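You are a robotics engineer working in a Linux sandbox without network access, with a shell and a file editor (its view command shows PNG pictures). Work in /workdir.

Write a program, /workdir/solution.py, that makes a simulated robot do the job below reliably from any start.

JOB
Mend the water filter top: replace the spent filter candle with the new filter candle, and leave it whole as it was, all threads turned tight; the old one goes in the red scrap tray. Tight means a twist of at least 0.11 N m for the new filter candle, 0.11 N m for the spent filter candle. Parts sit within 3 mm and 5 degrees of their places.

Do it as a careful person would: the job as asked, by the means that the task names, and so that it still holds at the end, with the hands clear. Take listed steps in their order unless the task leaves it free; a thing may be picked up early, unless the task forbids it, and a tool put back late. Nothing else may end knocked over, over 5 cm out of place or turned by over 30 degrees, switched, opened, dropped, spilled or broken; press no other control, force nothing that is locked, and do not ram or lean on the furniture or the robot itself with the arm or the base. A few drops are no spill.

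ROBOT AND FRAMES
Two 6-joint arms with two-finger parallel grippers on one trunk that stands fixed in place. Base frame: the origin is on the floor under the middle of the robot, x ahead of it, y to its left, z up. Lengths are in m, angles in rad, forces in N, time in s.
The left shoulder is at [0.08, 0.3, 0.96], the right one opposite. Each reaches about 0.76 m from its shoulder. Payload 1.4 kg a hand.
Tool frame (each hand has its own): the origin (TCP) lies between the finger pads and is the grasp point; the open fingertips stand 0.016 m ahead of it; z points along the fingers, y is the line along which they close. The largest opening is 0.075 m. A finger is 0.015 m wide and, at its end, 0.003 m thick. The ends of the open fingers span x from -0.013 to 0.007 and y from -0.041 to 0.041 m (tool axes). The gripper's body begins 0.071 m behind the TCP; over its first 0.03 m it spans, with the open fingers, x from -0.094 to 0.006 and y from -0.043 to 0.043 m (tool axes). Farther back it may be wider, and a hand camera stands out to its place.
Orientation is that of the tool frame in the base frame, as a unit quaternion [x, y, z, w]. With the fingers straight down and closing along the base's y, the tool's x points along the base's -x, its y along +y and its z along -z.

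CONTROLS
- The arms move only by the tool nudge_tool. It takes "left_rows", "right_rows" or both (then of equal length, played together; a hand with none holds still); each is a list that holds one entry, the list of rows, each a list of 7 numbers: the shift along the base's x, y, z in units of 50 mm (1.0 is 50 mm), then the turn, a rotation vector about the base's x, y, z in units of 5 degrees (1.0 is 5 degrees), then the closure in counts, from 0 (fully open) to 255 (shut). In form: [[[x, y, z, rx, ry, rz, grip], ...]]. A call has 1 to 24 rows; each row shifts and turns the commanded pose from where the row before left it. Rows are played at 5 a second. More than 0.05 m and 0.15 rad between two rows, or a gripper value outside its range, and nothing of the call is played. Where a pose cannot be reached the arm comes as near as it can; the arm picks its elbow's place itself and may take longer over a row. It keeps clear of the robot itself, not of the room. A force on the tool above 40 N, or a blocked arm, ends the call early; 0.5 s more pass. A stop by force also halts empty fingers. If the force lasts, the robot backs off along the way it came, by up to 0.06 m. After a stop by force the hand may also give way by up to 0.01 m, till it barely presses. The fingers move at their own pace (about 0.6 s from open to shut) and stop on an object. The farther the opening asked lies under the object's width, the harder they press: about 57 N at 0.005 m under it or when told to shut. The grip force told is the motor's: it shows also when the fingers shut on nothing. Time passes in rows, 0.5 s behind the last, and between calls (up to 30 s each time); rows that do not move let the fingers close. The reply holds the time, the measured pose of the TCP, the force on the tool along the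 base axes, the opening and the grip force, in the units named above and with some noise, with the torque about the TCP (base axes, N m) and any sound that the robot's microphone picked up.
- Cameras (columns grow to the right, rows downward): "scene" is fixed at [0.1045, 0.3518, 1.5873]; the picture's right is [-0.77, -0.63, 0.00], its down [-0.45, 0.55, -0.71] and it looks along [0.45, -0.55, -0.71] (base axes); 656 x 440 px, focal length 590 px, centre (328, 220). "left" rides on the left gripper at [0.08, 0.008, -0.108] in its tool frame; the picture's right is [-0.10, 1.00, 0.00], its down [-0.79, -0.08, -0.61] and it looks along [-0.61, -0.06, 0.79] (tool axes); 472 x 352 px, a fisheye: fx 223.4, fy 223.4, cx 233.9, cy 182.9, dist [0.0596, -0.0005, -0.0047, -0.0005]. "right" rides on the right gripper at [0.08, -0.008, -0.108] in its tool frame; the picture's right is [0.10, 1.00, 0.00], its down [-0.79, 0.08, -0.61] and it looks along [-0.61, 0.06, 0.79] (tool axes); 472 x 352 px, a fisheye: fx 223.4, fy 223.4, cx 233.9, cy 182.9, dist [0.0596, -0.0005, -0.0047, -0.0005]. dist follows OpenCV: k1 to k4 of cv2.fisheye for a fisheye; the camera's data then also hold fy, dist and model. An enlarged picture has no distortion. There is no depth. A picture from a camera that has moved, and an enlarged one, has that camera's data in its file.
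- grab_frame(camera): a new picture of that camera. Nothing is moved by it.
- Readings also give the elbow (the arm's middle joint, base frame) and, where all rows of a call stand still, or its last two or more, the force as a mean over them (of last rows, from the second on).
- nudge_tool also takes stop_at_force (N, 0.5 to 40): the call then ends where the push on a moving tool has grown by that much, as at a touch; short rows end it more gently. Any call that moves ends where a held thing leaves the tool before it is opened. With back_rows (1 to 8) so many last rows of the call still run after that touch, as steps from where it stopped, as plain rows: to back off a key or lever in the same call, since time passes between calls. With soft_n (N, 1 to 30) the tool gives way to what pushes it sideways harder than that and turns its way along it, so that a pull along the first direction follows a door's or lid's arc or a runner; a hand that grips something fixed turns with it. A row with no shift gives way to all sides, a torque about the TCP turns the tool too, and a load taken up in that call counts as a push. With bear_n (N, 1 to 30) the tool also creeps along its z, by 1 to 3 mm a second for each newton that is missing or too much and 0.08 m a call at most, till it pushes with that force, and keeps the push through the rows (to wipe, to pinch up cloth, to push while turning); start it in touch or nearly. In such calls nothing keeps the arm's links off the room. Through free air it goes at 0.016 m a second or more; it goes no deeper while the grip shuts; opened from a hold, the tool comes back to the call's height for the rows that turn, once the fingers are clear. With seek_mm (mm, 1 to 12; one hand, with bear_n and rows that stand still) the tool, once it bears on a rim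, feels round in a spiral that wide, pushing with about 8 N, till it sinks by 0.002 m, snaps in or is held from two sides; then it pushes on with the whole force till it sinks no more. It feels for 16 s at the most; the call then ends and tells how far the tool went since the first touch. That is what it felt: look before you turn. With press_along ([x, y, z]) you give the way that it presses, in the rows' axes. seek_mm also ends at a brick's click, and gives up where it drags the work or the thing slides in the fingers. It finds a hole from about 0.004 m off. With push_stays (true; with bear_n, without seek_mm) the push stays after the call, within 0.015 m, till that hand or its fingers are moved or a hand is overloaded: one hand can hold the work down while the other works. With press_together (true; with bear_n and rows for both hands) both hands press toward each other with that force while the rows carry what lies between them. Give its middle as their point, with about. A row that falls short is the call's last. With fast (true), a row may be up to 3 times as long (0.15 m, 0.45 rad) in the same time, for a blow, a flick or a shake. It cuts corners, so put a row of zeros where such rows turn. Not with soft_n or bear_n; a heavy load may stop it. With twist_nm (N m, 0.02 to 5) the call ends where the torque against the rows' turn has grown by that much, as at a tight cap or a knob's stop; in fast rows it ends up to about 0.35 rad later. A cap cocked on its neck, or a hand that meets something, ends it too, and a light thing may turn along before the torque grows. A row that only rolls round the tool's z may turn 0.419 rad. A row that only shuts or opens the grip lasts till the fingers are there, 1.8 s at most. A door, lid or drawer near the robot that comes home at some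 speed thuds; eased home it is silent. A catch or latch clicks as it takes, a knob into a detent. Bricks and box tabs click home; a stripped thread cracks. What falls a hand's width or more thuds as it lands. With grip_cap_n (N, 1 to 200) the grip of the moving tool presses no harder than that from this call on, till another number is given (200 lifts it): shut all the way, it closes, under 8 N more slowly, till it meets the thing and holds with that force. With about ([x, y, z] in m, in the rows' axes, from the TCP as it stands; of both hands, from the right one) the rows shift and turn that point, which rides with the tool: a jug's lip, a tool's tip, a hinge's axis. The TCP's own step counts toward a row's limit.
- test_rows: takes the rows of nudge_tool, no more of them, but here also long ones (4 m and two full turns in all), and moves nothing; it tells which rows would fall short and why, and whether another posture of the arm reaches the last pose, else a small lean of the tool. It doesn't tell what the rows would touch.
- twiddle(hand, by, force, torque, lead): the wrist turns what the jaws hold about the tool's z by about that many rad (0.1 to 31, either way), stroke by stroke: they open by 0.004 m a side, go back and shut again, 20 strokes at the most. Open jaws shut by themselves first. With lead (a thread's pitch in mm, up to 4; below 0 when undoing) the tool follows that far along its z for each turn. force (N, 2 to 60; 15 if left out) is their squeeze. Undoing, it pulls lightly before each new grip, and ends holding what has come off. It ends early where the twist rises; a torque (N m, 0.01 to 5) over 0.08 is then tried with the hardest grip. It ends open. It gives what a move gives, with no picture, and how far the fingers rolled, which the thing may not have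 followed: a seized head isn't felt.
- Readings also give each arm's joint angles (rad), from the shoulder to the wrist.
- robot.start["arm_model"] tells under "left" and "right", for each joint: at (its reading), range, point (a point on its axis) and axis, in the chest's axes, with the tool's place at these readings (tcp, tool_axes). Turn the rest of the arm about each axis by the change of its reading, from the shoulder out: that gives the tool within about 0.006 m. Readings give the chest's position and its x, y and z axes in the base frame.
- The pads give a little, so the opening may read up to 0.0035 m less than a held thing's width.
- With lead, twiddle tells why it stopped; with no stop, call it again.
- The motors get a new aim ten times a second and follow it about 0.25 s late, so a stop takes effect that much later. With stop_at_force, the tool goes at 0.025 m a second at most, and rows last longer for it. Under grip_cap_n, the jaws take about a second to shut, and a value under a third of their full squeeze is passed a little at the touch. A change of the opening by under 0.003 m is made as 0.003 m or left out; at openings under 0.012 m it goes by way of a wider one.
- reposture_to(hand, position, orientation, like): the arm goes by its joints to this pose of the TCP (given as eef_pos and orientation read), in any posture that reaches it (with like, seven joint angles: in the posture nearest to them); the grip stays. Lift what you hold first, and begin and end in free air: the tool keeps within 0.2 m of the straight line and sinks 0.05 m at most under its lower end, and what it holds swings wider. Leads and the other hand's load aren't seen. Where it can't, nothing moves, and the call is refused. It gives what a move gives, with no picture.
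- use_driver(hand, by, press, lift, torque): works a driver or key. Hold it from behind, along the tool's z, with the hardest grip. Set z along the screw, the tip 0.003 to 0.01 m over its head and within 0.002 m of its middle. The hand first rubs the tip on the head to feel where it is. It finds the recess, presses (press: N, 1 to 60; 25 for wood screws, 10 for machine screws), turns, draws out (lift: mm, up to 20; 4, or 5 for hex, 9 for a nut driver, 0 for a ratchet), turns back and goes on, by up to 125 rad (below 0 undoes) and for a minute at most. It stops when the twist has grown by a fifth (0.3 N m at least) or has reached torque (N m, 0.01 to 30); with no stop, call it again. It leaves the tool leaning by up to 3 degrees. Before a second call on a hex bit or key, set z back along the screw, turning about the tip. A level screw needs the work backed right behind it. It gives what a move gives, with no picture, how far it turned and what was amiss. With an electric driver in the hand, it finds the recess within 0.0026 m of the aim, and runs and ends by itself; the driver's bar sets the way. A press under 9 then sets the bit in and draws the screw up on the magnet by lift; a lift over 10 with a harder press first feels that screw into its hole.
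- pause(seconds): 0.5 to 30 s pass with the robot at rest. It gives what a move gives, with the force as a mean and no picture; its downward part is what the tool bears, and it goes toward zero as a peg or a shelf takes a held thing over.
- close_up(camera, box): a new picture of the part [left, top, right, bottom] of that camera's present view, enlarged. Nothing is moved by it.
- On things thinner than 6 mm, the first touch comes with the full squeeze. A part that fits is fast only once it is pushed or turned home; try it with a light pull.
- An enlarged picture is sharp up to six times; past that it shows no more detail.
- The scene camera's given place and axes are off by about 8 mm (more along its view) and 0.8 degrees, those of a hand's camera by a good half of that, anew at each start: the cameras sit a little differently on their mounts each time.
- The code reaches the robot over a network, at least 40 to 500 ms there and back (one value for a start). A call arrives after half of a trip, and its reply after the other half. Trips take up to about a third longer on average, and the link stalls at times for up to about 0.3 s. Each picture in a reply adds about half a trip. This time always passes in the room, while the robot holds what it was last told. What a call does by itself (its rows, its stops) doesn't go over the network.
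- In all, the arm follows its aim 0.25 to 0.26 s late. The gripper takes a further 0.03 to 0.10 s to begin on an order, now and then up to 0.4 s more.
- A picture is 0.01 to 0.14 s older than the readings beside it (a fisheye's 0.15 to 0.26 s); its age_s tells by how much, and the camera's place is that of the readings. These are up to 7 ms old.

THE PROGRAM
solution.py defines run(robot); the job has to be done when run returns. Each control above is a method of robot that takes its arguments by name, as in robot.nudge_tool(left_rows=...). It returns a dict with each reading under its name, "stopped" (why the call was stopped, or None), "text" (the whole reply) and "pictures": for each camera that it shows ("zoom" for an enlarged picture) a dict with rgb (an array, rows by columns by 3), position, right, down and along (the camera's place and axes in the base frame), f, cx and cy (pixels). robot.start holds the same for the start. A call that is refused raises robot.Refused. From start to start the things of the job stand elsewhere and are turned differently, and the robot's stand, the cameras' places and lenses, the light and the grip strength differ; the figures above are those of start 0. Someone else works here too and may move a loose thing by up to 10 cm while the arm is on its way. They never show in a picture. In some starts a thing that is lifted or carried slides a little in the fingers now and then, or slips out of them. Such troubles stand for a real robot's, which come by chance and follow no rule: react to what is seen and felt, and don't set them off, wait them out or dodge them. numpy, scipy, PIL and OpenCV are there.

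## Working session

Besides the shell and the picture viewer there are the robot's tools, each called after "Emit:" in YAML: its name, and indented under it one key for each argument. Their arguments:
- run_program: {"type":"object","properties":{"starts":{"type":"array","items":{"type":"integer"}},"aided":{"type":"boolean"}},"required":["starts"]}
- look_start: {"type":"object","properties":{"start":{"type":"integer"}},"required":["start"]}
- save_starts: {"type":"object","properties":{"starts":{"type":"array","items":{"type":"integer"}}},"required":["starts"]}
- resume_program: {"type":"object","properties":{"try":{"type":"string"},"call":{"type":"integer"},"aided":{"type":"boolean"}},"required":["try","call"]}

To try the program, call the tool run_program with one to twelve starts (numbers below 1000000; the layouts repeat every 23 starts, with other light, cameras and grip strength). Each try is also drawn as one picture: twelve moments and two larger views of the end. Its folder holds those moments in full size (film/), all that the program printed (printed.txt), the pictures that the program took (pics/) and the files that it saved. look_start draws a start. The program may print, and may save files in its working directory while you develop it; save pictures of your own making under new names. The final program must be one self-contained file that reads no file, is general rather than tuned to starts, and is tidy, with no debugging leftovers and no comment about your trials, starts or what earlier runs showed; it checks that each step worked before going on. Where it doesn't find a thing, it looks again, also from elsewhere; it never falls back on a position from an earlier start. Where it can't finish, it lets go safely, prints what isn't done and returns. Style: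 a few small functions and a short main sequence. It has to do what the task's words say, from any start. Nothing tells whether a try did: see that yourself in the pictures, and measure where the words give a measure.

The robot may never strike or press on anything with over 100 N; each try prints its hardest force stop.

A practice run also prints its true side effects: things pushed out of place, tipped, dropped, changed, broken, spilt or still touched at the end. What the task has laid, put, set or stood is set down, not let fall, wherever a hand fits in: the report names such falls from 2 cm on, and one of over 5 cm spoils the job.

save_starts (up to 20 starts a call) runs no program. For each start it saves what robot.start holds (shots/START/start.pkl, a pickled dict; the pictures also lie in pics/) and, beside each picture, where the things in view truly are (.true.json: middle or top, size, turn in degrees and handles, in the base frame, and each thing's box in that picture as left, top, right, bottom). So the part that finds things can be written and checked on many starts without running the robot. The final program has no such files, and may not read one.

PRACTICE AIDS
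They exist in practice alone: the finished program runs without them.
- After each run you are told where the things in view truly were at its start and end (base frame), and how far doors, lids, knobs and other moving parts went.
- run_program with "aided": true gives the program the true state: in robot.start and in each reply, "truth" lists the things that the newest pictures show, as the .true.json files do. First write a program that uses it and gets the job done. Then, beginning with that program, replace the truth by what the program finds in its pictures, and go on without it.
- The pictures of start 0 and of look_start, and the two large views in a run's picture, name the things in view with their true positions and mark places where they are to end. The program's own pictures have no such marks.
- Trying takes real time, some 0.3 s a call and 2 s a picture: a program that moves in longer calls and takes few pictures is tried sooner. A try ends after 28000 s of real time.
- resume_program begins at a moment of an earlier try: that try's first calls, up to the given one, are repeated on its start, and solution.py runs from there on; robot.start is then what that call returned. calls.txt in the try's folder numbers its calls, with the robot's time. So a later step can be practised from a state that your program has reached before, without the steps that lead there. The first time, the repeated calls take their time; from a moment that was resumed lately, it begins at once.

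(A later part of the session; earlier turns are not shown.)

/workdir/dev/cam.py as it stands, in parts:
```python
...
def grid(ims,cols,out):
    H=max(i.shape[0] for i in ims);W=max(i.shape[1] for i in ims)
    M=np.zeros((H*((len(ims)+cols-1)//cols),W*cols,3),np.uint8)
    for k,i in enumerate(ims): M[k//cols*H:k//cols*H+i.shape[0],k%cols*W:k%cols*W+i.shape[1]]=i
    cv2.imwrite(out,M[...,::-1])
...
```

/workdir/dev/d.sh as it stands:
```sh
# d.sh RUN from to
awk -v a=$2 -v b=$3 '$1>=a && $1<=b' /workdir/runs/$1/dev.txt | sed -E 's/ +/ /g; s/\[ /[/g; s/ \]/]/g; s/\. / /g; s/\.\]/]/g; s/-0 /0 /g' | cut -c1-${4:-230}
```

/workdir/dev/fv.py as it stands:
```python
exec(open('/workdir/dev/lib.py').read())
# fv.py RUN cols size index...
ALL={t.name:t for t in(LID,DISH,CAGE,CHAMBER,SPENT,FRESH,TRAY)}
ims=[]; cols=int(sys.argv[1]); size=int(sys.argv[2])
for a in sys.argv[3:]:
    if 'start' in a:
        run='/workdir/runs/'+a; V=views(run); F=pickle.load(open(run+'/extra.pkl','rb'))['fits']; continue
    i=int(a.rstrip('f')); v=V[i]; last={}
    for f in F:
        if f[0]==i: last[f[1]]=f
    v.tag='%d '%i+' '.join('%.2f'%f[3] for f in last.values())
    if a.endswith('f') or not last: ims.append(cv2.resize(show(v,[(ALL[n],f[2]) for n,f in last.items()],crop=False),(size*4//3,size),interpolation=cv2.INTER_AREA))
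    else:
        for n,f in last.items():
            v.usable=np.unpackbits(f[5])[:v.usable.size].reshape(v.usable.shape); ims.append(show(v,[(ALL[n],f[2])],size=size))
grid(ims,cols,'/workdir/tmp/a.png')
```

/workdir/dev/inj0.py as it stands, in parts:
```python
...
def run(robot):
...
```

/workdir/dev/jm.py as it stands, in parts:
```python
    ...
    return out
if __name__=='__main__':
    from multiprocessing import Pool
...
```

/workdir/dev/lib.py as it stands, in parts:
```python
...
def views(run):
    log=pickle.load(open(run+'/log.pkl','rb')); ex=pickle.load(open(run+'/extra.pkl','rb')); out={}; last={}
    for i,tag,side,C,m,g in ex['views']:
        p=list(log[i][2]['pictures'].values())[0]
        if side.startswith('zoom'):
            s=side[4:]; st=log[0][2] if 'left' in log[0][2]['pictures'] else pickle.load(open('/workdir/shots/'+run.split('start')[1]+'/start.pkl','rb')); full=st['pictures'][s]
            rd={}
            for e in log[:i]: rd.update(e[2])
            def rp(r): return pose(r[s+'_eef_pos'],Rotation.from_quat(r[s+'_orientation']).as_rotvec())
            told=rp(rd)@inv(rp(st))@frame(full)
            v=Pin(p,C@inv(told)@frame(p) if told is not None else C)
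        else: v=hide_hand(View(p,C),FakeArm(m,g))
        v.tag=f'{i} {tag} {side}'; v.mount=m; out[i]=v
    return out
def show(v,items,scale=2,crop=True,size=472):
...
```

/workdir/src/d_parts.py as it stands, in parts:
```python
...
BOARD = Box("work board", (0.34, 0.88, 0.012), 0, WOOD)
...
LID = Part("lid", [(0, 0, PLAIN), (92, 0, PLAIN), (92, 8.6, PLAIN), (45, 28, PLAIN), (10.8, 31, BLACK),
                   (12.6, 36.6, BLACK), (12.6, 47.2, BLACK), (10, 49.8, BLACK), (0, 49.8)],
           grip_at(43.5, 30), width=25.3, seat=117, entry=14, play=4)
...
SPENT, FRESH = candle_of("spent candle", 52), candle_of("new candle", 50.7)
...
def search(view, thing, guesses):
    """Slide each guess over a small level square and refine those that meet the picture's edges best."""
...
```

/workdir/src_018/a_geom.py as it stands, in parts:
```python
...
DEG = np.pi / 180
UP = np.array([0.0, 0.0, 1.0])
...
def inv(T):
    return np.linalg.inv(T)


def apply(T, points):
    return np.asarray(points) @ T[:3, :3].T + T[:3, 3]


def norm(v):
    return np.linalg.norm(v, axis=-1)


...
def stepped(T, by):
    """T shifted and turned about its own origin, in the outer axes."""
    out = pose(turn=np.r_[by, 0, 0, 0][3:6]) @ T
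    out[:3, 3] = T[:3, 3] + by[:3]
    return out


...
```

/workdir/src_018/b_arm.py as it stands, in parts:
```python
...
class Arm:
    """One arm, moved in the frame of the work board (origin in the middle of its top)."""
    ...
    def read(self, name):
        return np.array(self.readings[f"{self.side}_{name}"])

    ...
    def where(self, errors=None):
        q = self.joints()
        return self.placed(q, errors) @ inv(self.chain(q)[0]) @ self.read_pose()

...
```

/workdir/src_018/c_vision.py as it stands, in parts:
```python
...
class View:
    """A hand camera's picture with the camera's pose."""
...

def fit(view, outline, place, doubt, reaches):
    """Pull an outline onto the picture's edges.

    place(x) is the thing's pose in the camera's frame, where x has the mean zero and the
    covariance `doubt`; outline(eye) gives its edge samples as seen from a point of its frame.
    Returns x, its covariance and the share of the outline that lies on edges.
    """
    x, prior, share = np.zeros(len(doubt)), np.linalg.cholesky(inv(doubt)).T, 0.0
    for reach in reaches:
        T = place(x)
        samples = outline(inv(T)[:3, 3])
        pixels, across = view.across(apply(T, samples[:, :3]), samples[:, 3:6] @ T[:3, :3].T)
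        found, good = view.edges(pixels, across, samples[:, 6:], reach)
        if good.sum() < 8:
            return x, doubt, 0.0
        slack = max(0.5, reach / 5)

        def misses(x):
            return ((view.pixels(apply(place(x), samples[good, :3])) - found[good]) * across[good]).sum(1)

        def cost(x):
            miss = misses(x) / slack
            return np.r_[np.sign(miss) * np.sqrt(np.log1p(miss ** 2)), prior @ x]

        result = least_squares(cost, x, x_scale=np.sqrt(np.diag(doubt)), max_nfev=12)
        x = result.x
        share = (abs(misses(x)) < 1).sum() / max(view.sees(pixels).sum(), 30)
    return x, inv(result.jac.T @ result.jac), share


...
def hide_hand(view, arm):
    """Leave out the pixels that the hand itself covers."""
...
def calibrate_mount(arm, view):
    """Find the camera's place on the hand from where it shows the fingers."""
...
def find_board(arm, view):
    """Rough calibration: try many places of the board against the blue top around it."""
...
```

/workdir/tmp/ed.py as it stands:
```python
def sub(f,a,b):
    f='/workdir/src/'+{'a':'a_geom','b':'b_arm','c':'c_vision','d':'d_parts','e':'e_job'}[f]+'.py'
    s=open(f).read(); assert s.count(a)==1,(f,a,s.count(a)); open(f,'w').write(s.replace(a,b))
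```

```bash
cd /workdir && python3 - <<'E'
import pickle,numpy as np
np.set_printoptions(precision=2,suppress=True,linewidth=200)
for r,a,b in(('019_start116',183,206),):
    L=pickle.load(open('/workdir/runs/%s/log.pkl'%r,'rb'))
    for i in range(a,b):
        n,kw,rep,t=L[i]
        if n=='nudge_tool': print(i,len(kw['right_rows'][0]),np.array(rep['right_eef_pos']),np.array(rep['right_joint angles']))
print(np.array(L[0][2]['arm_model']['right']['range']).T)
E
grep "scrap" runs/018_start93/dev.txt | grep -v calibrate | sed -E 's/ +/ /g; s/\[ /[/g' | cut -c1-200; grep "calibrate_joints\|right True" runs/018_start93/dev.txt runs/019_start116/dev.txt | cut -c1-150; grep -c "room -" runs/01[789]_start*/dev.txt | grep -v ":0"
```

```text
183 11 [ 0.52 -0.07  0.96] [ 0.47  0.93  0.    0.57  1.3   1.5  -0.32]
184 3 [ 0.52 -0.06  0.96] [ 0.49  0.95  0.    0.52  1.33  1.53 -0.29]
187 6 [0.44 0.01 0.92] [ 0.7   1.08  0.    0.42  1.48  1.6  -0.1 ]
188 5 [0.44 0.01 0.92] [ 0.7   1.08  0.    0.43  1.48  1.6  -0.1 ]
189 5 [0.44 0.01 0.92] [ 0.7   1.1   0.    0.39  1.51  1.6  -0.1 ]
190 5 [0.44 0.01 0.92] [ 0.7   1.05  0.    0.47  1.45  1.59 -0.1 ]
191 5 [0.44 0.01 0.92] [ 0.7   1.06  0.    0.45  1.47  1.6  -0.1 ]
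192 4 [0.44 0.   0.92] [ 0.7   1.06  0.    0.45  1.48  1.6  -0.1 ]
193 5 [0.44 0.   0.91] [ 0.7   1.07  0.    0.45  1.48  1.6  -0.1 ]
196 7 [0.43 0.01 0.88] [0.89 1.23 0.   0.41 1.5  2.18 0.23]
197 14 [0.51 0.08 0.83] [ 0.82  1.34  0.    0.37  1.    1.98 -0.14]
198 4 [0.51 0.08 0.82] [ 0.82  1.34  0.    0.4   0.97  1.98 -0.15]
199 4 [0.51 0.08 0.82] [ 0.82  1.33  0.    0.4   0.96  1.99 -0.15]
200 4 [0.51 0.08 0.82] [ 0.82  1.32  0.    0.42  0.95  1.99 -0.14]
201 4 [0.51 0.07 0.83] [ 0.82  1.31  0.    0.43  0.98  1.99 -0.15]
202 4 [0.52 0.09 0.84] [ 0.82  1.31  0.    0.38  0.94  1.99 -0.14]
203 4 [0.51 0.07 0.81] [ 0.82  1.31  0.    0.46  0.96  1.98 -0.14]
204 6 [0.52 0.08 0.82] [ 0.82  1.37  0.    0.34  0.95  1.98 -0.14]
205 2 [0.52 0.08 0.81] [ 0.82  1.35  0.    0.41  0.92  1.98 -0.14]
[[-2.58 -1.54  0.    0.03 -1.54  0.03 -2.06]
 [ 3.02  2.06  0.    3.05  1.54  3.11  2.06]]
22 30 survey.find SEE scrap t 0.72 [-3.1 83.9 5.5] tilt [-0.4 0.2] T[19. 76. 15.] y-76 t0 
176 271 scrap.find SEE scrap t 0.93 [17.1 85.8 12.9] tilt [0.5 -0.4] T[19. 76. 15.] y-76 t0 
183 282 scrap.line_up.hover.travel MOVE short [4.3 6.1 4.2] [-5.6 6.3 -0.1] room -0.16 at [9.4 77. 155. ] miss [-0.1 2.3 2.1] e [0.2 0.8 -2.1 0.9 0.2 0.3] F [-1.4 -1.1 -1.6] Tz 0.0 g51.3
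185 283 scrap.line_up.hover.check_hold SEE spent c 0.71 [16.8 84. 131.5] tilt [-7.2 -5.8] T[21. 79. 127.] y-65 t8 
185 283 scrap.line_up SEE scrap t 0.93 [17. 84.6 13.9] tilt [-0.5 -0.1] T[19. 76. 15.] y-76 t0 
186 285 scrap MOVE short [4.5 1.8 -0.9] [-4.7 4.1 -2.6] room -0.13 at [2.3 85.4 112.6] miss [1.6 -1.7 -2. ] e [0. -1.1 3. -1.9 0.7 -0.2] F [-0.4 0.5 -0.3] Tz 0.01 g51.3
187 286 scrap.set_down MOVE short [-0.6 -1.1 -2.8] [-4.4 4.4 -2.3] room -0.10 at [7.4 88.4 79.5] miss [-3. -3.9 -3.4] e [-0. -0.1 0.7 0.7 0.2 0.3] F [-2.9 -3.9 -0.1] Tz 0.03 g51.3
188 288 scrap.set_down PUSH 1 at [4.3 85. 64.6] miss [0.3 -0.4 -4.3] e [-0. 0.6 -0.5 0.1 -0.1 -0. ] F [0.9 2. 3.9] Tz 0.0 g51.3
189 290 scrap.set_down RELAX [5.6 84.8 65.4] T[22. 80. 38.] y-67 t22
193 293 scrap.set_down SEE spent c 0.87 [14.1 77.2 43.5] tilt [-20.4 4.1] T[20. 74. 38.] y-69 t22 
runs/018_start93/dev.txt:4 5 calibrate right True [  84.2   -4.4 -105.7]
runs/018_start93/dev.txt:10 11 calibrate right True [-0.4 -0.  -0.   2.2 -1.4  4.9] [-491.3   10.2 -743. ]
runs/018_start93/dev.txt:14 18 calibrate right True [ 0.8  0.  -0.   1.8 -1.2  6.2] [-490.1    2.5 -743.2]
runs/018_start93/dev.txt:18 25 calibrate right True [ 0.3  0.4 -0.   1.2 -1.3  5.6] [-493.5    1.8 -742. ]
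runs/019_start116/dev.txt:4 4 calibrate right True [  80.7   -2.4 -106.6]
runs/019_start116/dev.txt:10 10 calibrate right True [-0.3  0.   0.   1.3 -1.5  5.2] [-494.     7.7 -742.9]
runs/019_start116/dev.txt:14 17 calibrate right True [ 0.7  0.1 -0.   0.9 -1.1  6.1] [-493.5    1.5 -742.8]
runs/019_start116/dev.txt:18 24 calibrate right True [ 0.3  0.3 -0.   0.7 -1.6  5.7] [-495.4    1.  -742.2]
runs/017_start69/dev.txt:2
runs/017_start70/dev.txt:4
runs/017_start71/dev.txt:2
runs/017_start73/dev.txt:3
runs/017_start75/dev.txt:3
runs/018_start92/dev.txt:1
runs/018_start93/dev.txt:3
runs/018_start94/dev.txt:2
runs/018_start96/dev.txt:1
runs/018_start98/dev.txt:2
runs/019_start115/dev.txt:2
runs/019_start116/dev.txt:3
runs/019_start117/dev.txt:2
runs/019_start118/dev.txt:1
runs/019_start119/dev.txt:1
runs/019_start121/dev.txt:4
runs/019_start126/dev.txt:6
```

```bash
cd /workdir && bash dev/d.sh 019_start119 215 290 200; python3 dev/fv.py 4 320 019_start119 $(grep "hand_over.pick SEE\|hand_over.check_hold" runs/019_start119/dev.txt | awk '{print $1"f"}' | uniq | head -8)
```

```text
217 327 calibrate left True [-3 1 0.1 -1 -1.2 -0.3] [-584.6 141.6 -721.3]
221 332 start_thread.hand_over.fetch.find SEE new can 0.26 [21 280.6 25.7] tilt az39 el-4 T[-22 328 27] y-118 t95 
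221 332 start_thread.hand_over.fetch.find SEE new can 0.52 [-23.3 324.3 20.7] tilt az-137 el-6 T[-22 328 27] y-118 t95 
225 340 start_thread.hand_over.fetch.find SEE new can 0.26 [14.4 282.6 32.1] tilt az-141 el-4 T[-22 328 27] y-118 t95 
225 340 start_thread.hand_over.fetch.find SEE new can 0.43 [-15.8 320.7 26.8] tilt az134 el-3 T[-22 328 27] y-118 t95 
229 348 start_thread.hand_over.fetch.find SEE new can 0.32 [13 277.2 38.6] tilt az80 el-4 T[-22 328 27] y-118 t95 
229 348 start_thread.hand_over.fetch.find SEE new can 0.85 [-47.5 331 40.2] tilt az-37 el-4 T[-22 328 27] y-118 t95 
233 356 start_thread.hand_over.fetch.find.find SEE new can 0.83 [-44.9 326.9 42.2] tilt az-38 el-4 T[-22 328 27] y-118 t95 
237 361 start_thread.hand_over.fetch.pick SEE new can 0.77 [-48.3 327.9 44] tilt az-38 el-3 T[-22 328 27] y-118 t95 
239 364 start_thread.hand_over.fetch.pick GRIP at [-52.7 329.3 47] miss [1.7 0.7 3.5] e [-0.1 -0.4 -0.2 0.1 0.1 0.1] F [-1.1 -0.3 0.4] Tz 0.01 g51.4 off [3.6 0 -0.7]
241 370 start_thread.hand_over MOVE short [0.8 -1.9 4.3] [-0.6 -1.6 -0.5] room 0.71 at [-166.2 126.3 229.2] miss [0.8 -1.9 4.3] e [0.1 -0.1 0.1 -1.4 -0.3 -0.6] F [0.8 -1.6 -2.1] Tz 0.02 g51.1
243 371 start_thread.hand_over.check_hold SEE new can 0.70 [-166.3 121.5 229.8] tilt az-88 el49 T[-144 133 201] y138 t42 
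249 379 start_thread.hand_over.pick SEE new can 0.31 [-175.4 111.8 228.8] tilt az-88 el50 T[-144 133 201] y138 t42 
250 380 BACK left the new candle is not where it was
250 380 BACK right the new candle is not where it was
251 383 start_thread.hand_over MOVE short [2.1 -0.6 6.1] [-0.5 -0.7 0.2] room 0.71 at [-167.1 124.5 228.2] miss [2.1 -0.6 6.1] e [-0.1 -0.4 -0.3 -0.3 0.1 0.2] F [0.9 0.5 -0.5] Tz 0.0 g51.1
253 384 start_thread.hand_over.check_hold SEE new can 0.70 [-166.7 120.3 229] tilt az-89 el50 T[-144 131 201] y137 t42 
258 389 start_thread.hand_over.pick SEE new can 0.36 [-172.1 111 224.9] tilt az-89 el47 T[-145 131 200] y137 t42 
261 392 start_thread.hand_over.pick SEE new can 0.34 [-168.8 112.5 223.4] tilt az-89 el51 T[-145 131 200] y137 t42 
264 398 back_off MOVE short [3.3 -7.6 21.3] [-2.7 -3.3 -1.7] room 0.71 at [-170.8 132.3 235.2] miss [3.3 -7.6 21.3] e [0.1 -0.7 -0.9 -2.8 -1.7 0.2] F [0.5 1.4 -5.3] Tz -0.02 g51.1
264 398 BACK left the fingers missed the new candle
266 401 BACK right the fingers missed the new candle
267 403 start_thread.hand_over MOVE short [-1.3 3 -5.1] [0.6 0.4 0.6] room 0.71 at [-163.8 120.7 239.3] miss [-1.3 3 -5.1] e [0 -0.1 0.8 0 0.7 -0.1] F [0.7 -1.5 -0.7] Tz 0.03 g51.1
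269 404 start_thread.hand_over.check_hold SEE new can 0.73 [-163.4 116.2 240.1] tilt az-91 el50 T[-142 127 211] y136 t41 
274 410 start_thread.hand_over.pick SEE new can 0.34 [-145.3 108.2 238.1] tilt az-92 el51 T[-142 127 211] y136 t41 
277 412 start_thread.hand_over.pick SEE new can 0.39 [-144.9 107.8 236.1] tilt az-91 el49 T[-142 127 211] y136 t41 
284 423 back_off MOVE short [4.4 -5.7 19.7] [-2.3 -3.7 -0.8] room 0.70 at [-168.2 126.9 247.8] miss [4.4 -5.7 19.7] e [0.2 -0.8 -0.7 -3 -0.6 -0.1] F [0.8 1.1 -5.3] Tz 0.02 g51.1
284 423 BACK left the fingers missed the new candle
286 426 BACK right the fingers missed the new candle
287 430 withdraw.set_aside.hover.travel !! stopped in row 15 (left hand): the force on the tool passed its limit at 40 N (the readings are from after the stop); the commanded pose is now the measured 
```

View /workdir/tmp/a.png

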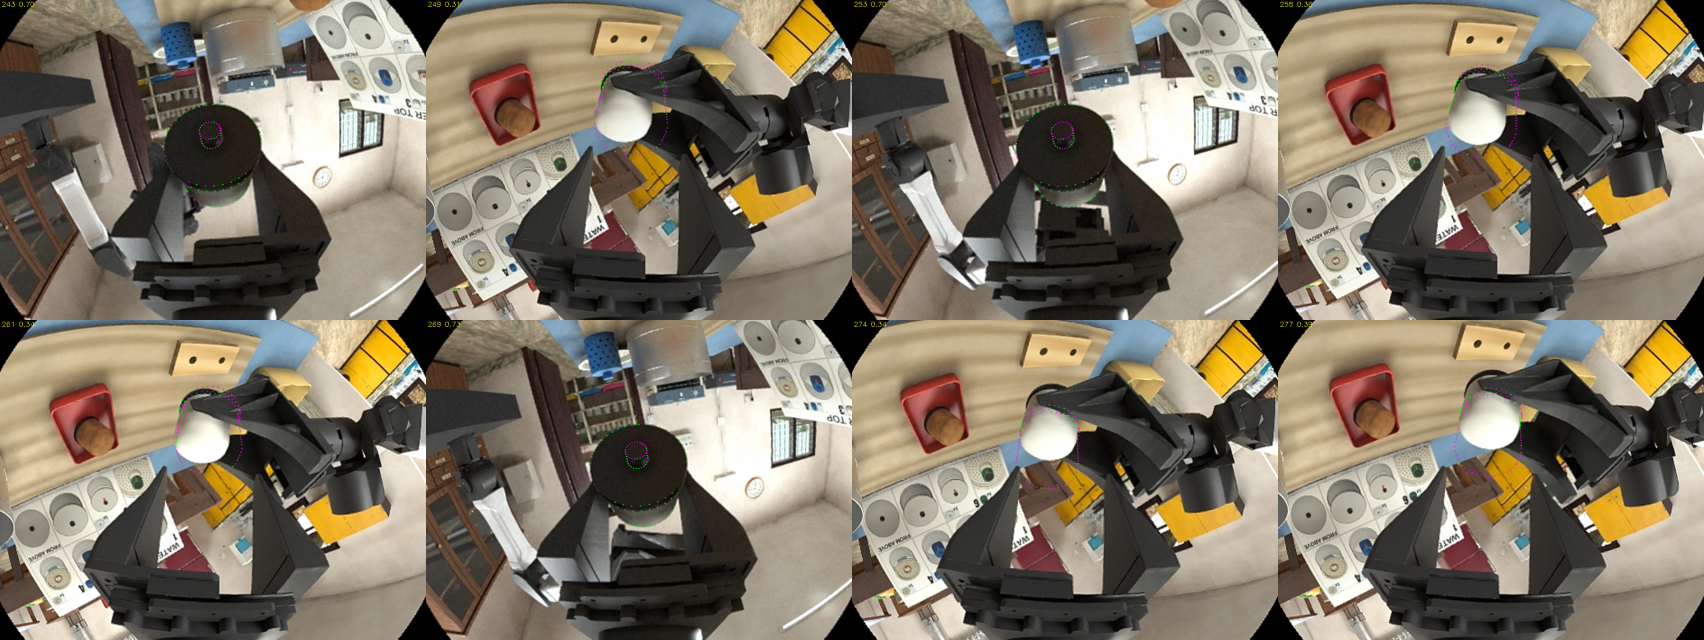

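```bash
cd /workdir && grep "calibrate" runs/019_start119/dev.txt | cut -c1-150; cat > tmp/cb.py <<'E'
exec(open('/workdir/dev/lib.py').read())
V=views('/workdir/runs/'+sys.argv[1]); ims=[]
for i,v in V.items():
    if 'calibrate' in v.tag and sys.argv[2] in v.tag: ims.append(cv2.resize(show(v,[(BOARD,np.eye(4))],crop=False),(472,352),interpolation=cv2.INTER_AREA))
grid(ims[1:],2,'/workdir/tmp/a.png')
E
python3 tmp/cb.py 019_start119 left; python3 - <<'E'
import re,glob,pickle,numpy as np
np.set_printoptions(precision=0,suppress=True,linewidth=200)
B={}
for f in sorted(glob.glob('/workdir/runs/01[5789]_start*/dev.txt')):
    L=pickle.load(open(f[:-7]+'log.pkl','rb')); b=np.array([t for e in L[:30] for t in e[2].get('truth') or [] if t['name']=='filter work board'][0]['centre'])*1000-[0,0,1]
    o={'left':[],'right':[]}
    for l in open(f):
        m=re.search(r'calibrate (\w+) (\w+) \[(.*?)\] \[(.*?)\]',l)
        if m: o[m.group(1)].append((m.group(2)[0],np.array(m.group(4).split(),float)+b))
    bad=[(k,''.join(x[0] for x in v),v[-1][1]) for k,v in o.items() if v and(any(x[0]=='F' for x in v) or np.linalg.norm(v[-1][1])>13)]
    if bad: print(f[14:-8],bad)
E
```

```text
4 4 calibrate right True [  83.7   -8.6 -103.9]
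10 10 calibrate right True [ 0.1  0.   0.  -3.  -1.3 -0.4] [-563.   146.  -746.3]
14 16 calibrate right True [ 0.9 -0.4 -0.1 -2.4 -1.2  0.4] [-561.5  146.5 -746.3]
18 24 calibrate right True [ 0.5 -0.2 -0.  -2.6 -1.4  0.1] [-562.7  147.  -744.9]
203 307 calibrate left True [  79.9    5.4 -108.2]
209 313 calibrate left True [2.3 0.1 0.  2.7 0.2 5.8] [-545.1  148.5 -723.1]
213 320 calibrate left True [-0.7  0.7  0.1  1.5 -0.7  2.6] [-563.5  140.  -715.5]
217 327 calibrate left True [-3.   1.   0.1 -1.  -1.2 -0.3] [-584.6  141.6 -721.3]
015_start46 [('left', 'TTT', array([-18.,  -2.,  -0.])), ('right', 'TTT', array([-13.,  -8.,  -0.]))]
015_start49 [('left', 'TTT', array([12., 30.,  4.]))]
015_start50 [('right', 'TTT', array([-17., -13.,   1.]))]
015_start51 [('right', 'TTT', array([-10., -10.,   1.]))]
015_start53 [('left', 'TTT', array([-6., -6., 11.])), ('right', 'TTT', array([18., -6.,  1.]))]Traceback (most recent call last):
  File "<stdin>", line 9, in <module>
KeyError: 'MOVE'
```

View /workdir/tmp/a.png

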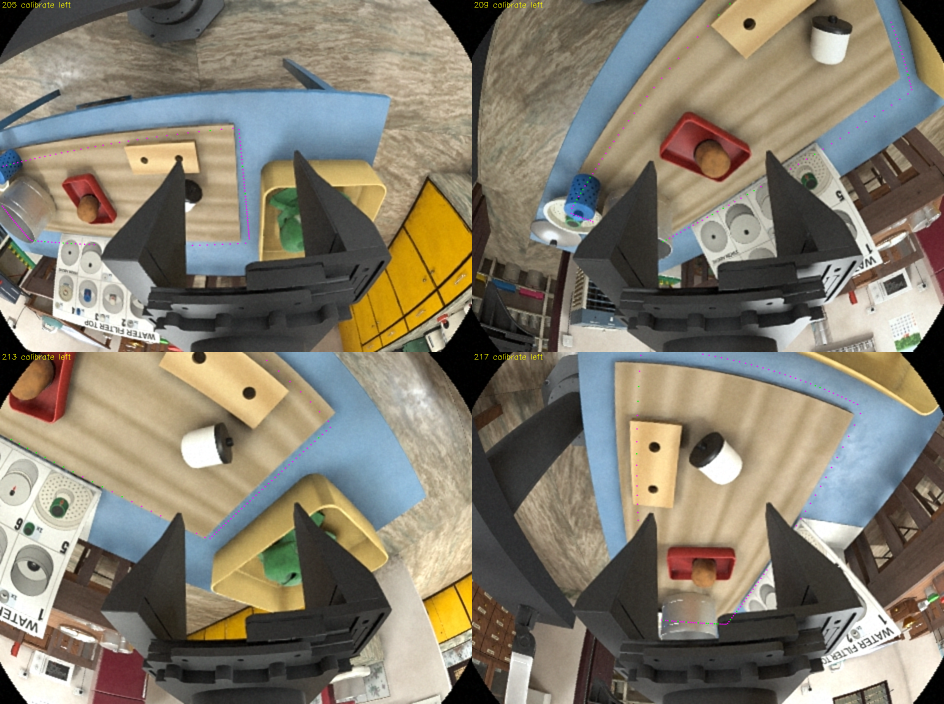

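```bash
cd /workdir && cat > tmp/cal.py <<'E'
exec(open('/workdir/dev/lib.py').read())
from multiprocessing import Pool
import os
np.set_printoptions(precision=0)
def load(run):
    c='/workdir/tmp/cal_'+run.split('/')[-1]+'.pkl'
    if os.path.exists(c): return pickle.load(open(c,'rb'))
    L=pickle.load(open(run+'/log.pkl','rb')); ex=pickle.load(open(run+'/extra.pkl','rb'))
    B=np.array([t for e in L[:30] for t in e[2].get('truth') or [] if t['name']=='filter work board'][0]['centre'])-[0,0,.001]
    def at(i):
        rd={}
        for e in L[:i]: rd.update({k:v for k,v in e[2].items() if k not in('pictures','truth','text')})
        return rd,list(L[i][2]['pictures'].values())[0]
    D={'start':L[0][2],'B':B}
    for side,name in(('right','lid'),('left','new candle')):
        idx=[i for i,tag,s,*_ in ex['views'] if s==side and 'calibrate' in tag]; sd={i:s for i,tag,s,*_ in ex['views']}
        if len(idx)!=5: continue
        f=[f for f in ex['fits'] if f[1]==name and sd[f[0]]==side and f[3]>.68]
        D[side]=[at(i) for i in idx],(at(f[0][0]),f[0][2],np.array(f[0][6]['centre'])-B,[v[3] for v in ex['views'] if v[0]==f[0][0]][0]) if f else None
    pickle.dump(D,open(c,'wb')); return D
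class R0: pass
def evaluate(run,method):
    D=load(run); r=R0(); r.start=D['start']; rd=dict(r.start); arms={s:Arm(r,s,rd) for s in('right','left')}; out={}
    for side,thing in(('right',LID),('left',FRESH)):
        if side not in D: continue
        a=arms[side]; V,test=D[side]
        def look(k,hide=True):
            rd.update(V[k][0]); v=View(V[k][1],a.where()@a.mount); return hide_hand(v,a) if hide else v
        shares=method(a,arms['right'] if side=='left' else None,look)
        e=np.full(3,np.nan)
        if test:
            rd.update(test[0][0]); T=a.where()@a.mount@inv(test[3])@test[1]; e=(apply(T,thing.height/2*UP)-test[2])*1000
        out[side]=(np.array(shares)*100,(a.errors[6:]+D['B'])*1000,e,a.errors[:6]/DEG)
    return out
def old(a,other,look):
    if other: a.errors[6:],a.doubt[6:,6:]=other.errors[6:],np.eye(3)*0.02**2
    calibrate_mount(a,look(0,False)); find_board(a,look(1)); S=[]
    for k in 2,3,4:
        view=look(k); play = np.diag(np.repeat([0.002, 0.35 * DEG], 3) ** 2)
        x, doubt, share = fit(view, BOARD.outline, lambda x: inv(stepped(a.where(a.errors + x[:9]), x[9:]) @ a.mount), block_diag(a.doubt, play), (14, 8, 4, 2, 2))
        if share > 0.5: a.errors, a.doubt = a.errors + x[:9], doubt[:9, :9]
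        S.append(share)
    return S
RUNS=sorted(glob.glob('/workdir/runs/01[5789]_start*')+glob.glob('/workdir/runs/02*_start*'))
def report(method,n=5):
    global _m; _m=method
    R=Pool(2).map(_ev,RUNS)
    for side in 'right','left':
        X=[(run[14:],*r[side]) for run,r in zip(RUNS,R) if side in r]; S=np.array([x[1] for x in X]); E=np.array([x[3] for x in X]); Bs=np.array([x[2] for x in X])
        print(side,len(X),'share med',np.median(S,0),'min',S.min(0),'base',Bs.mean(0),Bs.std(0),'thing',np.nanmean(E,0).round(1).tolist(),np.nanstd(E,0).round(1).tolist())
        for x in sorted(X,key=lambda x:x[1].min())[:n]: print('   low',*x)
        for x in sorted(X,key=lambda x:-np.nan_to_num(norm(x[3]-np.nanmedian(E,0))))[:n]: print('   far',*x)
def _ev(run): return evaluate(run,_m)
if __name__=='__main__' and len(sys.argv)>1: report(old)
E
time python3 tmp/cal.py 1
```

```text
right 48 share med [92. 87. 87.] min [86. 83. 78.] base [-2. -8.  1.] [9. 3. 3.] thing [0.4, 1.6, 0.7] [0.7, 1.5, 0.9]
   low 019_start119 [90. 86. 78.] [-16. -13.   2.] [ 1. -0. -1.] [ 1. -0. -0. -3. -1.  0.]
   low 019_start126 [89. 91. 82.] [ 3. -7.  0.] [ 0.  1. -0.] [ 1. -1. -0.  1.  1.  1.]
   low 017_start73 [91. 86. 82.] [-14.  -3.  -1.] [ 1. -1. -1.] [-0. -1.  0. -3. -1. -1.]
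   low 018_start103 [87. 88. 83.] [ 3. -6. -1.] [-0. -0.  1.] [ 1. -1. -0.  1.  1.  0.]
   low 019_start117 [93. 83. 88.] [-0. -9.  6.] [1. 3. 2.] [ 0.  0.  0.  0. -3.  1.]
   far 019_start122 [91. 89. 91.] [20. -1.  3.] [2. 4. 2.] [ 1.  0.  0.  5. -0.  1.]
   far 018_start101 [92. 86. 91.] [ 4. -8. -4.] [-0. -1. -0.] [ 0. -1. -0.  2. -1.  3.]
   far 017_start73 [91. 86. 82.] [-14.  -3.  -1.] [ 1. -1. -1.] [-0. -1.  0. -3. -1. -1.]
   far 015_start55 [93. 87. 90.] [  2. -12.  -4.] [-1. -1. -0.] [ 0. -1. -0.  1. -1.  3.]
   far 018_start96 [89. 88. 84.] [-15.  -9.   0.] [ 1. -1. -0.] [ 0. -1. -0. -3. -1.  0.]
left 45 share med [ 77. 100.  83.] min [59. 94. 60.] base [-4. -3.  4.] [10.  6.  5.] thing [-1.4, -0.1, 0.2] [3.8, 1.8, 2.7]
   low 015_start49 [ 59. 100.  60.] [12. 30.  4.] [-4. -5.  4.] [4. 0. 0. 3. 2. 2.]
   low 018_start96 [ 73. 100.  63.] [-5.  0. -1.] [-1.  2. -2.] [-1.  0. -0.  1. -1.  2.]
   low 019_start119 [64. 96. 76.] [-38. -18.  26.] [-26.   3.  13.] [-3.  1.  0. -1. -1. -0.]
   low 017_start73 [ 69. 100.  76.] [-11.   0.  -3.] [-2.  3. -4.] [-1.  0. -0.  0. -1.  1.]
   low 015_start54 [ 71. 100.  87.] [ 8.  0. -1.] [-1. -1. -2.] [ 0.  0. -0.  3.  1. -0.]
   far 019_start119 [64. 96. 76.] [-38. -18.  26.] [-26.   3.  13.] [-3.  1.  0. -1. -1. -0.]
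   far 015_start49 [ 59. 100.  60.] [12. 30.  4.] [-4. -5.  4.] [4. 0. 0. 3. 2. 2.]
   far 017_start73 [ 69. 100.  76.] [-11.   0.  -3.] [-2.  3. -4.] [-1.  0. -0.  0. -1.  1.]
   far 019_start122 [ 77. 100.  72.] [-1. -3.  8.] [ 1. -3.  2.] [ 1.  0. -0. -1.  1. -2.]
   far 018_start100 [73. 99. 72.] [14. -3.  6.] [ 1. -2.  3.] [ 0.  1. -0.  4.  1. -1.]
real	1m11.700s
user	2m16.908s
sys	0m2.297s
```

```bash
cd /workdir && python3 - <<'E'
exec(open('/workdir/tmp/ed.py').read())
sub('c','def fit(view, outline, place, doubt, reaches):','def fit(view, outline, place, doubt, reaches, start=0.0):')
sub('c','x, prior, share = np.zeros(len(doubt)),','x, prior, share = start + np.zeros(len(doubt)),')
E
cat > tmp/cal2.py <<'E'
exec(open('/workdir/tmp/cal.py').read().split("if __name__")[0])
def fine(a,view,start=0.,pl=(0.002,.35),reaches=(14, 8, 4, 2, 2)):
    play = np.diag(np.repeat([pl[0], pl[1] * DEG], 3) ** 2)
    x, doubt, share = fit(view, BOARD.outline, lambda x: inv(stepped(a.where(a.errors + x[:9]), x[9:]) @ a.mount), block_diag(a.doubt, play), reaches, start)
    if share > 0.5: a.errors, a.doubt = a.errors + x[:9], doubt[:9, :9]
    return share
def mk(keep,z,pl=(0.002,.35)):
    def m(a,other,look):
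        if other: a.errors[6:],a.doubt[6:,6:]=other.errors[6:],np.diag([.02,.02,z])**2
        calibrate_mount(a,look(0,False)); e0=a.errors.copy(); find_board(a,look(1)); st=0.
        if keep: st=np.r_[a.errors-e0,np.zeros(6)]; a.errors=e0
        return [fine(a,look(1),st,pl)]+[fine(a,look(k)) for k in(2,3,4)]
    return m
for v in eval(sys.argv[1]): print('==',v); report(mk(*v),2)
E
time python3 tmp/cal2.py "[(0,.02),(1,.02),(1,.006,(.003,.6))]"
```

```text
== (0, 0.02)
right 48 share med [92. 92. 87. 87.] min [88. 85. 83. 82.] base [-3. -7. -1.] [10.  4.  3.] thing [0.3, 0.6, 0.3] [0.6, 1.7, 0.8]
   low 019_start119 [93. 90. 86. 82.] [-15. -10.   0.] [ 1.  1. -1.] [ 1. -0. -0. -2. -1.  0.]
   low 018_start103 [88. 87. 88. 82.] [ 4. -5. -3.] [ 0. -2. -0.] [ 1. -1.  0.  1.  1. -0.]
   far 019_start122 [90. 85. 90. 90.] [23. -5. -6.] [ 1. -4. -1.] [-1. -1.  0.  6. -1. -1.]
   far 018_start99 [92. 90. 89. 88.] [18. -4.  2.] [2. 4. 1.] [ 0.  0.  0.  5. -1.  1.]
left 45 share med [ 78.  69. 100.  80.] min [63. 42. 25. 33.] base [ 6. -0. 18.] [20. 12. 20.] thing [-2.3, 3.6, 13.5] [6.5, 14.7, 20.8]
   low 015_start51 [83. 51. 25. 62.] [49. 14. 39.] [ 2. 15. 45.] [ 1. -1. -0.  7.  0. -2.]
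   low 017_start73 [73. 44. 64. 33.] [39.  1. 63.] [ 3. 52. 59.] [-6.  0. -0.  8. -3. -3.]
   far 018_start96 [76. 42. 63. 37.] [ 42. -13.  58.] [ 6. 53. 61.] [-6.  0. -0.  8. -1. -3.]
   far 017_start73 [73. 44. 64. 33.] [39.  1. 63.] [ 3. 52. 59.] [-6.  0. -0.  8. -3. -3.]
== (1, 0.02)
right 48 share med [91. 92. 87. 87.] min [88. 85. 83. 82.] base [-3. -7. -1.] [9. 4. 3.] thing [0.3, 0.6, 0.3] [0.7, 1.7, 0.8]
   low 019_start119 [93. 90. 86. 82.] [-14. -10.  -1.] [ 1.  1. -1.] [ 1. -1. -0. -2. -1.  0.]
   low 018_start103 [88. 87. 88. 82.] [ 4. -6. -3.] [ 0. -2. -0.] [ 1. -1.  0.  1.  1. -0.]
   far 019_start122 [90. 85. 90. 88.] [23. -5. -5.] [ 1. -4. -1.] [-1. -1.  0.  6. -1. -1.]
   far 018_start99 [92. 90. 89. 85.] [18. -4.  3.] [2. 4. 1.] [ 0.  1.  0.  4. -1.  1.]
left 45 share med [ 79.  72. 100.  81.] min [63. 40. 34. 31.] base [ 6. -2. 16.] [20. 13. 19.] thing [-2.3, 3.5, 13.1] [8.7, 18.6, 19.4]
   low 017_start73 [73. 44. 64. 31.] [40. -2. 63.] [ 4. 53. 59.] [-6.  0. -0.  8. -2. -3.]
   low 019_start119 [84. 55. 34. 65.] [30.  8. 26.] [-5. 16. 32.] [-2. -0. -1.  7. -3.  0.]
   far 015_start50 [86. 50. 53. 37.] [ 22. -41.  41.] [19. 70. 36.] [-11.   1.  -0.   5.  -0.  -8.]
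   far 017_start73 [73. 44. 64. 31.] [40. -2. 63.] [ 4. 53. 59.] [-6.  0. -0.  8. -2. -3.]
== (1, 0.006, (0.003, 0.6))
right 48 share med [92. 92. 87. 87.] min [87. 86. 83. 82.] base [-2. -8. -0.] [9. 4. 3.] thing [0.2, 0.9, 0.3] [0.7, 1.6, 0.8]
   low 018_start103 [87. 87. 88. 82.] [ 4. -6. -2.] [-0. -1.  0.] [ 1. -1.  0.  1.  1. -0.]
   low 019_start119 [93. 90. 86. 82.] [-15.  -9.  -0.] [ 1.  1. -1.] [ 0. -0. -0. -2. -1.  0.]
   far 015_start55 [92. 93. 87. 90.] [  3. -15.  -8.] [-1. -2. -1.] [ 0. -1. -0.  2. -1.  3.]
   far 019_start122 [90. 86. 89. 89.] [22. -4. -4.] [ 1. -2. -0.] [-1. -1.  0.  6. -1. -1.]
left 45 share med [ 77.  76. 100.  83.] min [59. 52. 86. 61.] base [-3. -3.  5.] [10.  5.  3.] thing [-0.8, 0.4, 0.9] [1.2, 2.2, 2.2]
   low 015_start50 [ 80.  52. 100.  76.] [26. 14.  2.] [2. 2. 9.] [ 1. -1. -0.  4. -1.  4.]
   low 018_start101 [ 59.  79. 100.  81.] [ 1. -1.  5.] [-2.  3.  1.] [-0.  1. -0.  2.  1. -4.]
   far 015_start50 [ 80.  52. 100.  76.] [26. 14.  2.] [2. 2. 9.] [ 1. -1. -0.  4. -1.  4.]
   far 017_start79 [75. 76. 91. 77.] [10. -9.  8.] [ 1. -6.  3.] [ 0.  1. -0.  3.  1. -1.]
real	4m43.722s
user	9m12.710s
sys	0m3.967s
```

```bash
cd /workdir && cat > tmp/cal3.py <<'E'
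exec(open('/workdir/tmp/cal2.py').read().split("def mk")[0])
def mk(xy,z,passes,order=(2,3,4),reaches=(14,8,4,2,2)):
    def m(a,other,look):
        if other: a.errors[6:],a.doubt[6:,6:]=other.errors[6:],np.diag([xy,xy,z])**2
        else: a.doubt[8,8]=.01**2
        calibrate_mount(a,look(0,False)); e0,d0=a.errors.copy(),a.doubt.copy(); find_board(a,look(1))
        for p in range(passes):
            best=a.errors; a.errors,a.doubt=e0,d0; S=[]
            for n,k in enumerate(order): S.append(fine(a,look(k),np.r_[(best-a.errors)*(p>0 or n==0),np.zeros(6)],reaches=reaches))
        return S
    return m
for v in eval(sys.argv[1]): print('==',v); report(mk(*v),2)
E
time python3 tmp/cal3.py "[(.02,.005,1),(.012,.004,1,(2,3,4),(20,12,7,4,2,2)),(.012,.004,2)]"
```

```text
== (0.02, 0.005, 1)
right 48 share med [92. 88. 88.] min [86. 83. 77.] base [-2. -8.  1.] [9. 3. 3.] thing [0.3, 1.7, 0.7] [0.7, 1.5, 0.9]
   low 019_start119 [90. 86. 77.] [-15. -13.   1.] [ 1. -1. -1.] [ 0. -0. -0. -2. -1.  0.]
   low 019_start126 [87. 89. 82.] [ 2. -7.  1.] [ 0.  1. -0.] [ 1. -0. -0.  1.  1.  1.]
   far 019_start122 [91. 89. 91.] [19. -1.  4.] [2. 4. 2.] [ 1.  1.  0.  5. -0.  1.]
   far 017_start73 [92. 86. 83.] [-14.  -3.  -2.] [ 1. -1. -1.] [-0. -1. -0. -3. -1. -1.]
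left 45 share med [ 77. 100.  84.] min [71. 94. 61.] base [-3. -4.  2.] [8. 3. 3.] thing [-0.7, 0.0, -0.4] [0.9, 1.7, 1.8]
   low 015_start49 [ 73. 100.  61.] [ 2. -2.  1.] [ 1.  2. -3.] [-0.  1. -0.  3.  2. -2.]
   low 019_start119 [73. 98. 65.] [-1. -2.  2.] [-1. -1. -4.] [-1.  0. -0.  1. -0.  2.]
   far 017_start77 [ 74. 100.  82.] [ 6. -1.  0.] [1. 4. 0.] [-1.  0. -0.  3. -0. -1.]
   far 017_start72 [ 76. 100.  85.] [ -1. -10.   0.] [ 1.  1. -4.] [-1.  0.  0.  2.  3. -2.]
== (0.012, 0.004, 1, (2, 3, 4), (20, 12, 7, 4, 2, 2))
right 48 share med [92. 87. 88.] min [86. 83. 81.] base [-2. -8.  1.] [9. 3. 3.] thing [0.3, 1.6, 0.6] [0.7, 1.5, 0.8]
   low 019_start119 [91. 86. 81.] [-15.  -8.  -0.] [ 1.  0. -1.] [ 0. -0. -0. -2. -1. -0.]
   low 019_start126 [87. 91. 82.] [ 2. -7.  0.] [ 0.  1. -0.] [ 1. -1. -0.  1.  1.  1.]
   far 019_start122 [92. 89. 91.] [19. -1.  4.] [2. 5. 2.] [ 1.  1.  0.  5. -0.  0.]
   far 017_start73 [91. 86. 83.] [-14.  -3.  -2.] [ 1. -1. -1.] [-0. -1. -0. -3. -1. -1.]
left 45 share med [ 78. 100.  84.] min [70. 94. 62.] base [-3. -4.  2.] [7. 3. 3.] thing [-0.7, 0.1, -0.3] [1.0, 1.8, 1.9]
   low 015_start49 [ 74. 100.  62.] [ 2. -3.  1.] [ 1.  2. -3.] [-0.  1. -0.  3.  2. -2.]
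   low 019_start119 [74. 98. 67.] [ 1. -2.  2.] [-0. -2. -3.] [-0.  0. -0.  1. -0.  2.]
   far 018_start96 [ 73. 100.  69.] [-10.  -5.  -2.] [-2.  4. -3.] [-2.  0. -0.  0. -1.  1.]
   far 017_start72 [ 75. 100.  85.] [ -1. -10.   0.] [ 1.  1. -4.] [-1.  0.  0.  2.  3. -2.]
== (0.012, 0.004, 2)
right 48 share med [92. 87. 88.] min [86. 83. 82.] base [-2. -8.  1.] [9. 3. 3.] thing [0.3, 1.6, 0.6] [0.7, 1.5, 0.8]
   low 019_start126 [89. 89. 82.] [ 2. -7.  0.] [ 0.  1. -0.] [ 1. -1. -0.  1.  1.  1.]
   low 017_start73 [91. 86. 82.] [-14.  -3.  -2.] [ 1. -1. -1.] [-0. -1. -0. -3. -1. -1.]
   far 019_start122 [92. 89. 91.] [19. -1.  4.] [2. 5. 2.] [ 1.  1.  0.  5. -0.  1.]
   far 018_start101 [92. 86. 91.] [ 4. -8. -3.] [-0. -2. -0.] [-0. -1. -0.  2. -1.  3.]
left 45 share med [ 77. 100.  85.] min [68. 94. 59.] base [-3. -5.  2.] [8. 3. 3.] thing [-0.7, 0.1, -0.3] [1.0, 1.7, 2.0]
   low 015_start49 [ 76. 100.  59.] [ 4. -4.  0.] [ 1.  1. -3.] [ 0.  1. -0.  3.  2. -1.]
   low 019_start119 [74. 98. 65.] [-1. -3.  1.] [-1. -0. -4.] [-1.  0. -0.  1. -0.  2.]
   far 017_start73 [ 68. 100.  76.] [-13.  -2.  -2.] [-2.  4. -4.] [-2.  0. -0. -0. -1.  1.]
   far 018_start96 [ 73. 100.  75.] [-10.  -6.  -2.] [-2.  4. -3.] [-2.  0. -0.  0. -1.  1.]
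real	4m45.607s
user	9m15.495s
sys	0m3.956s
```

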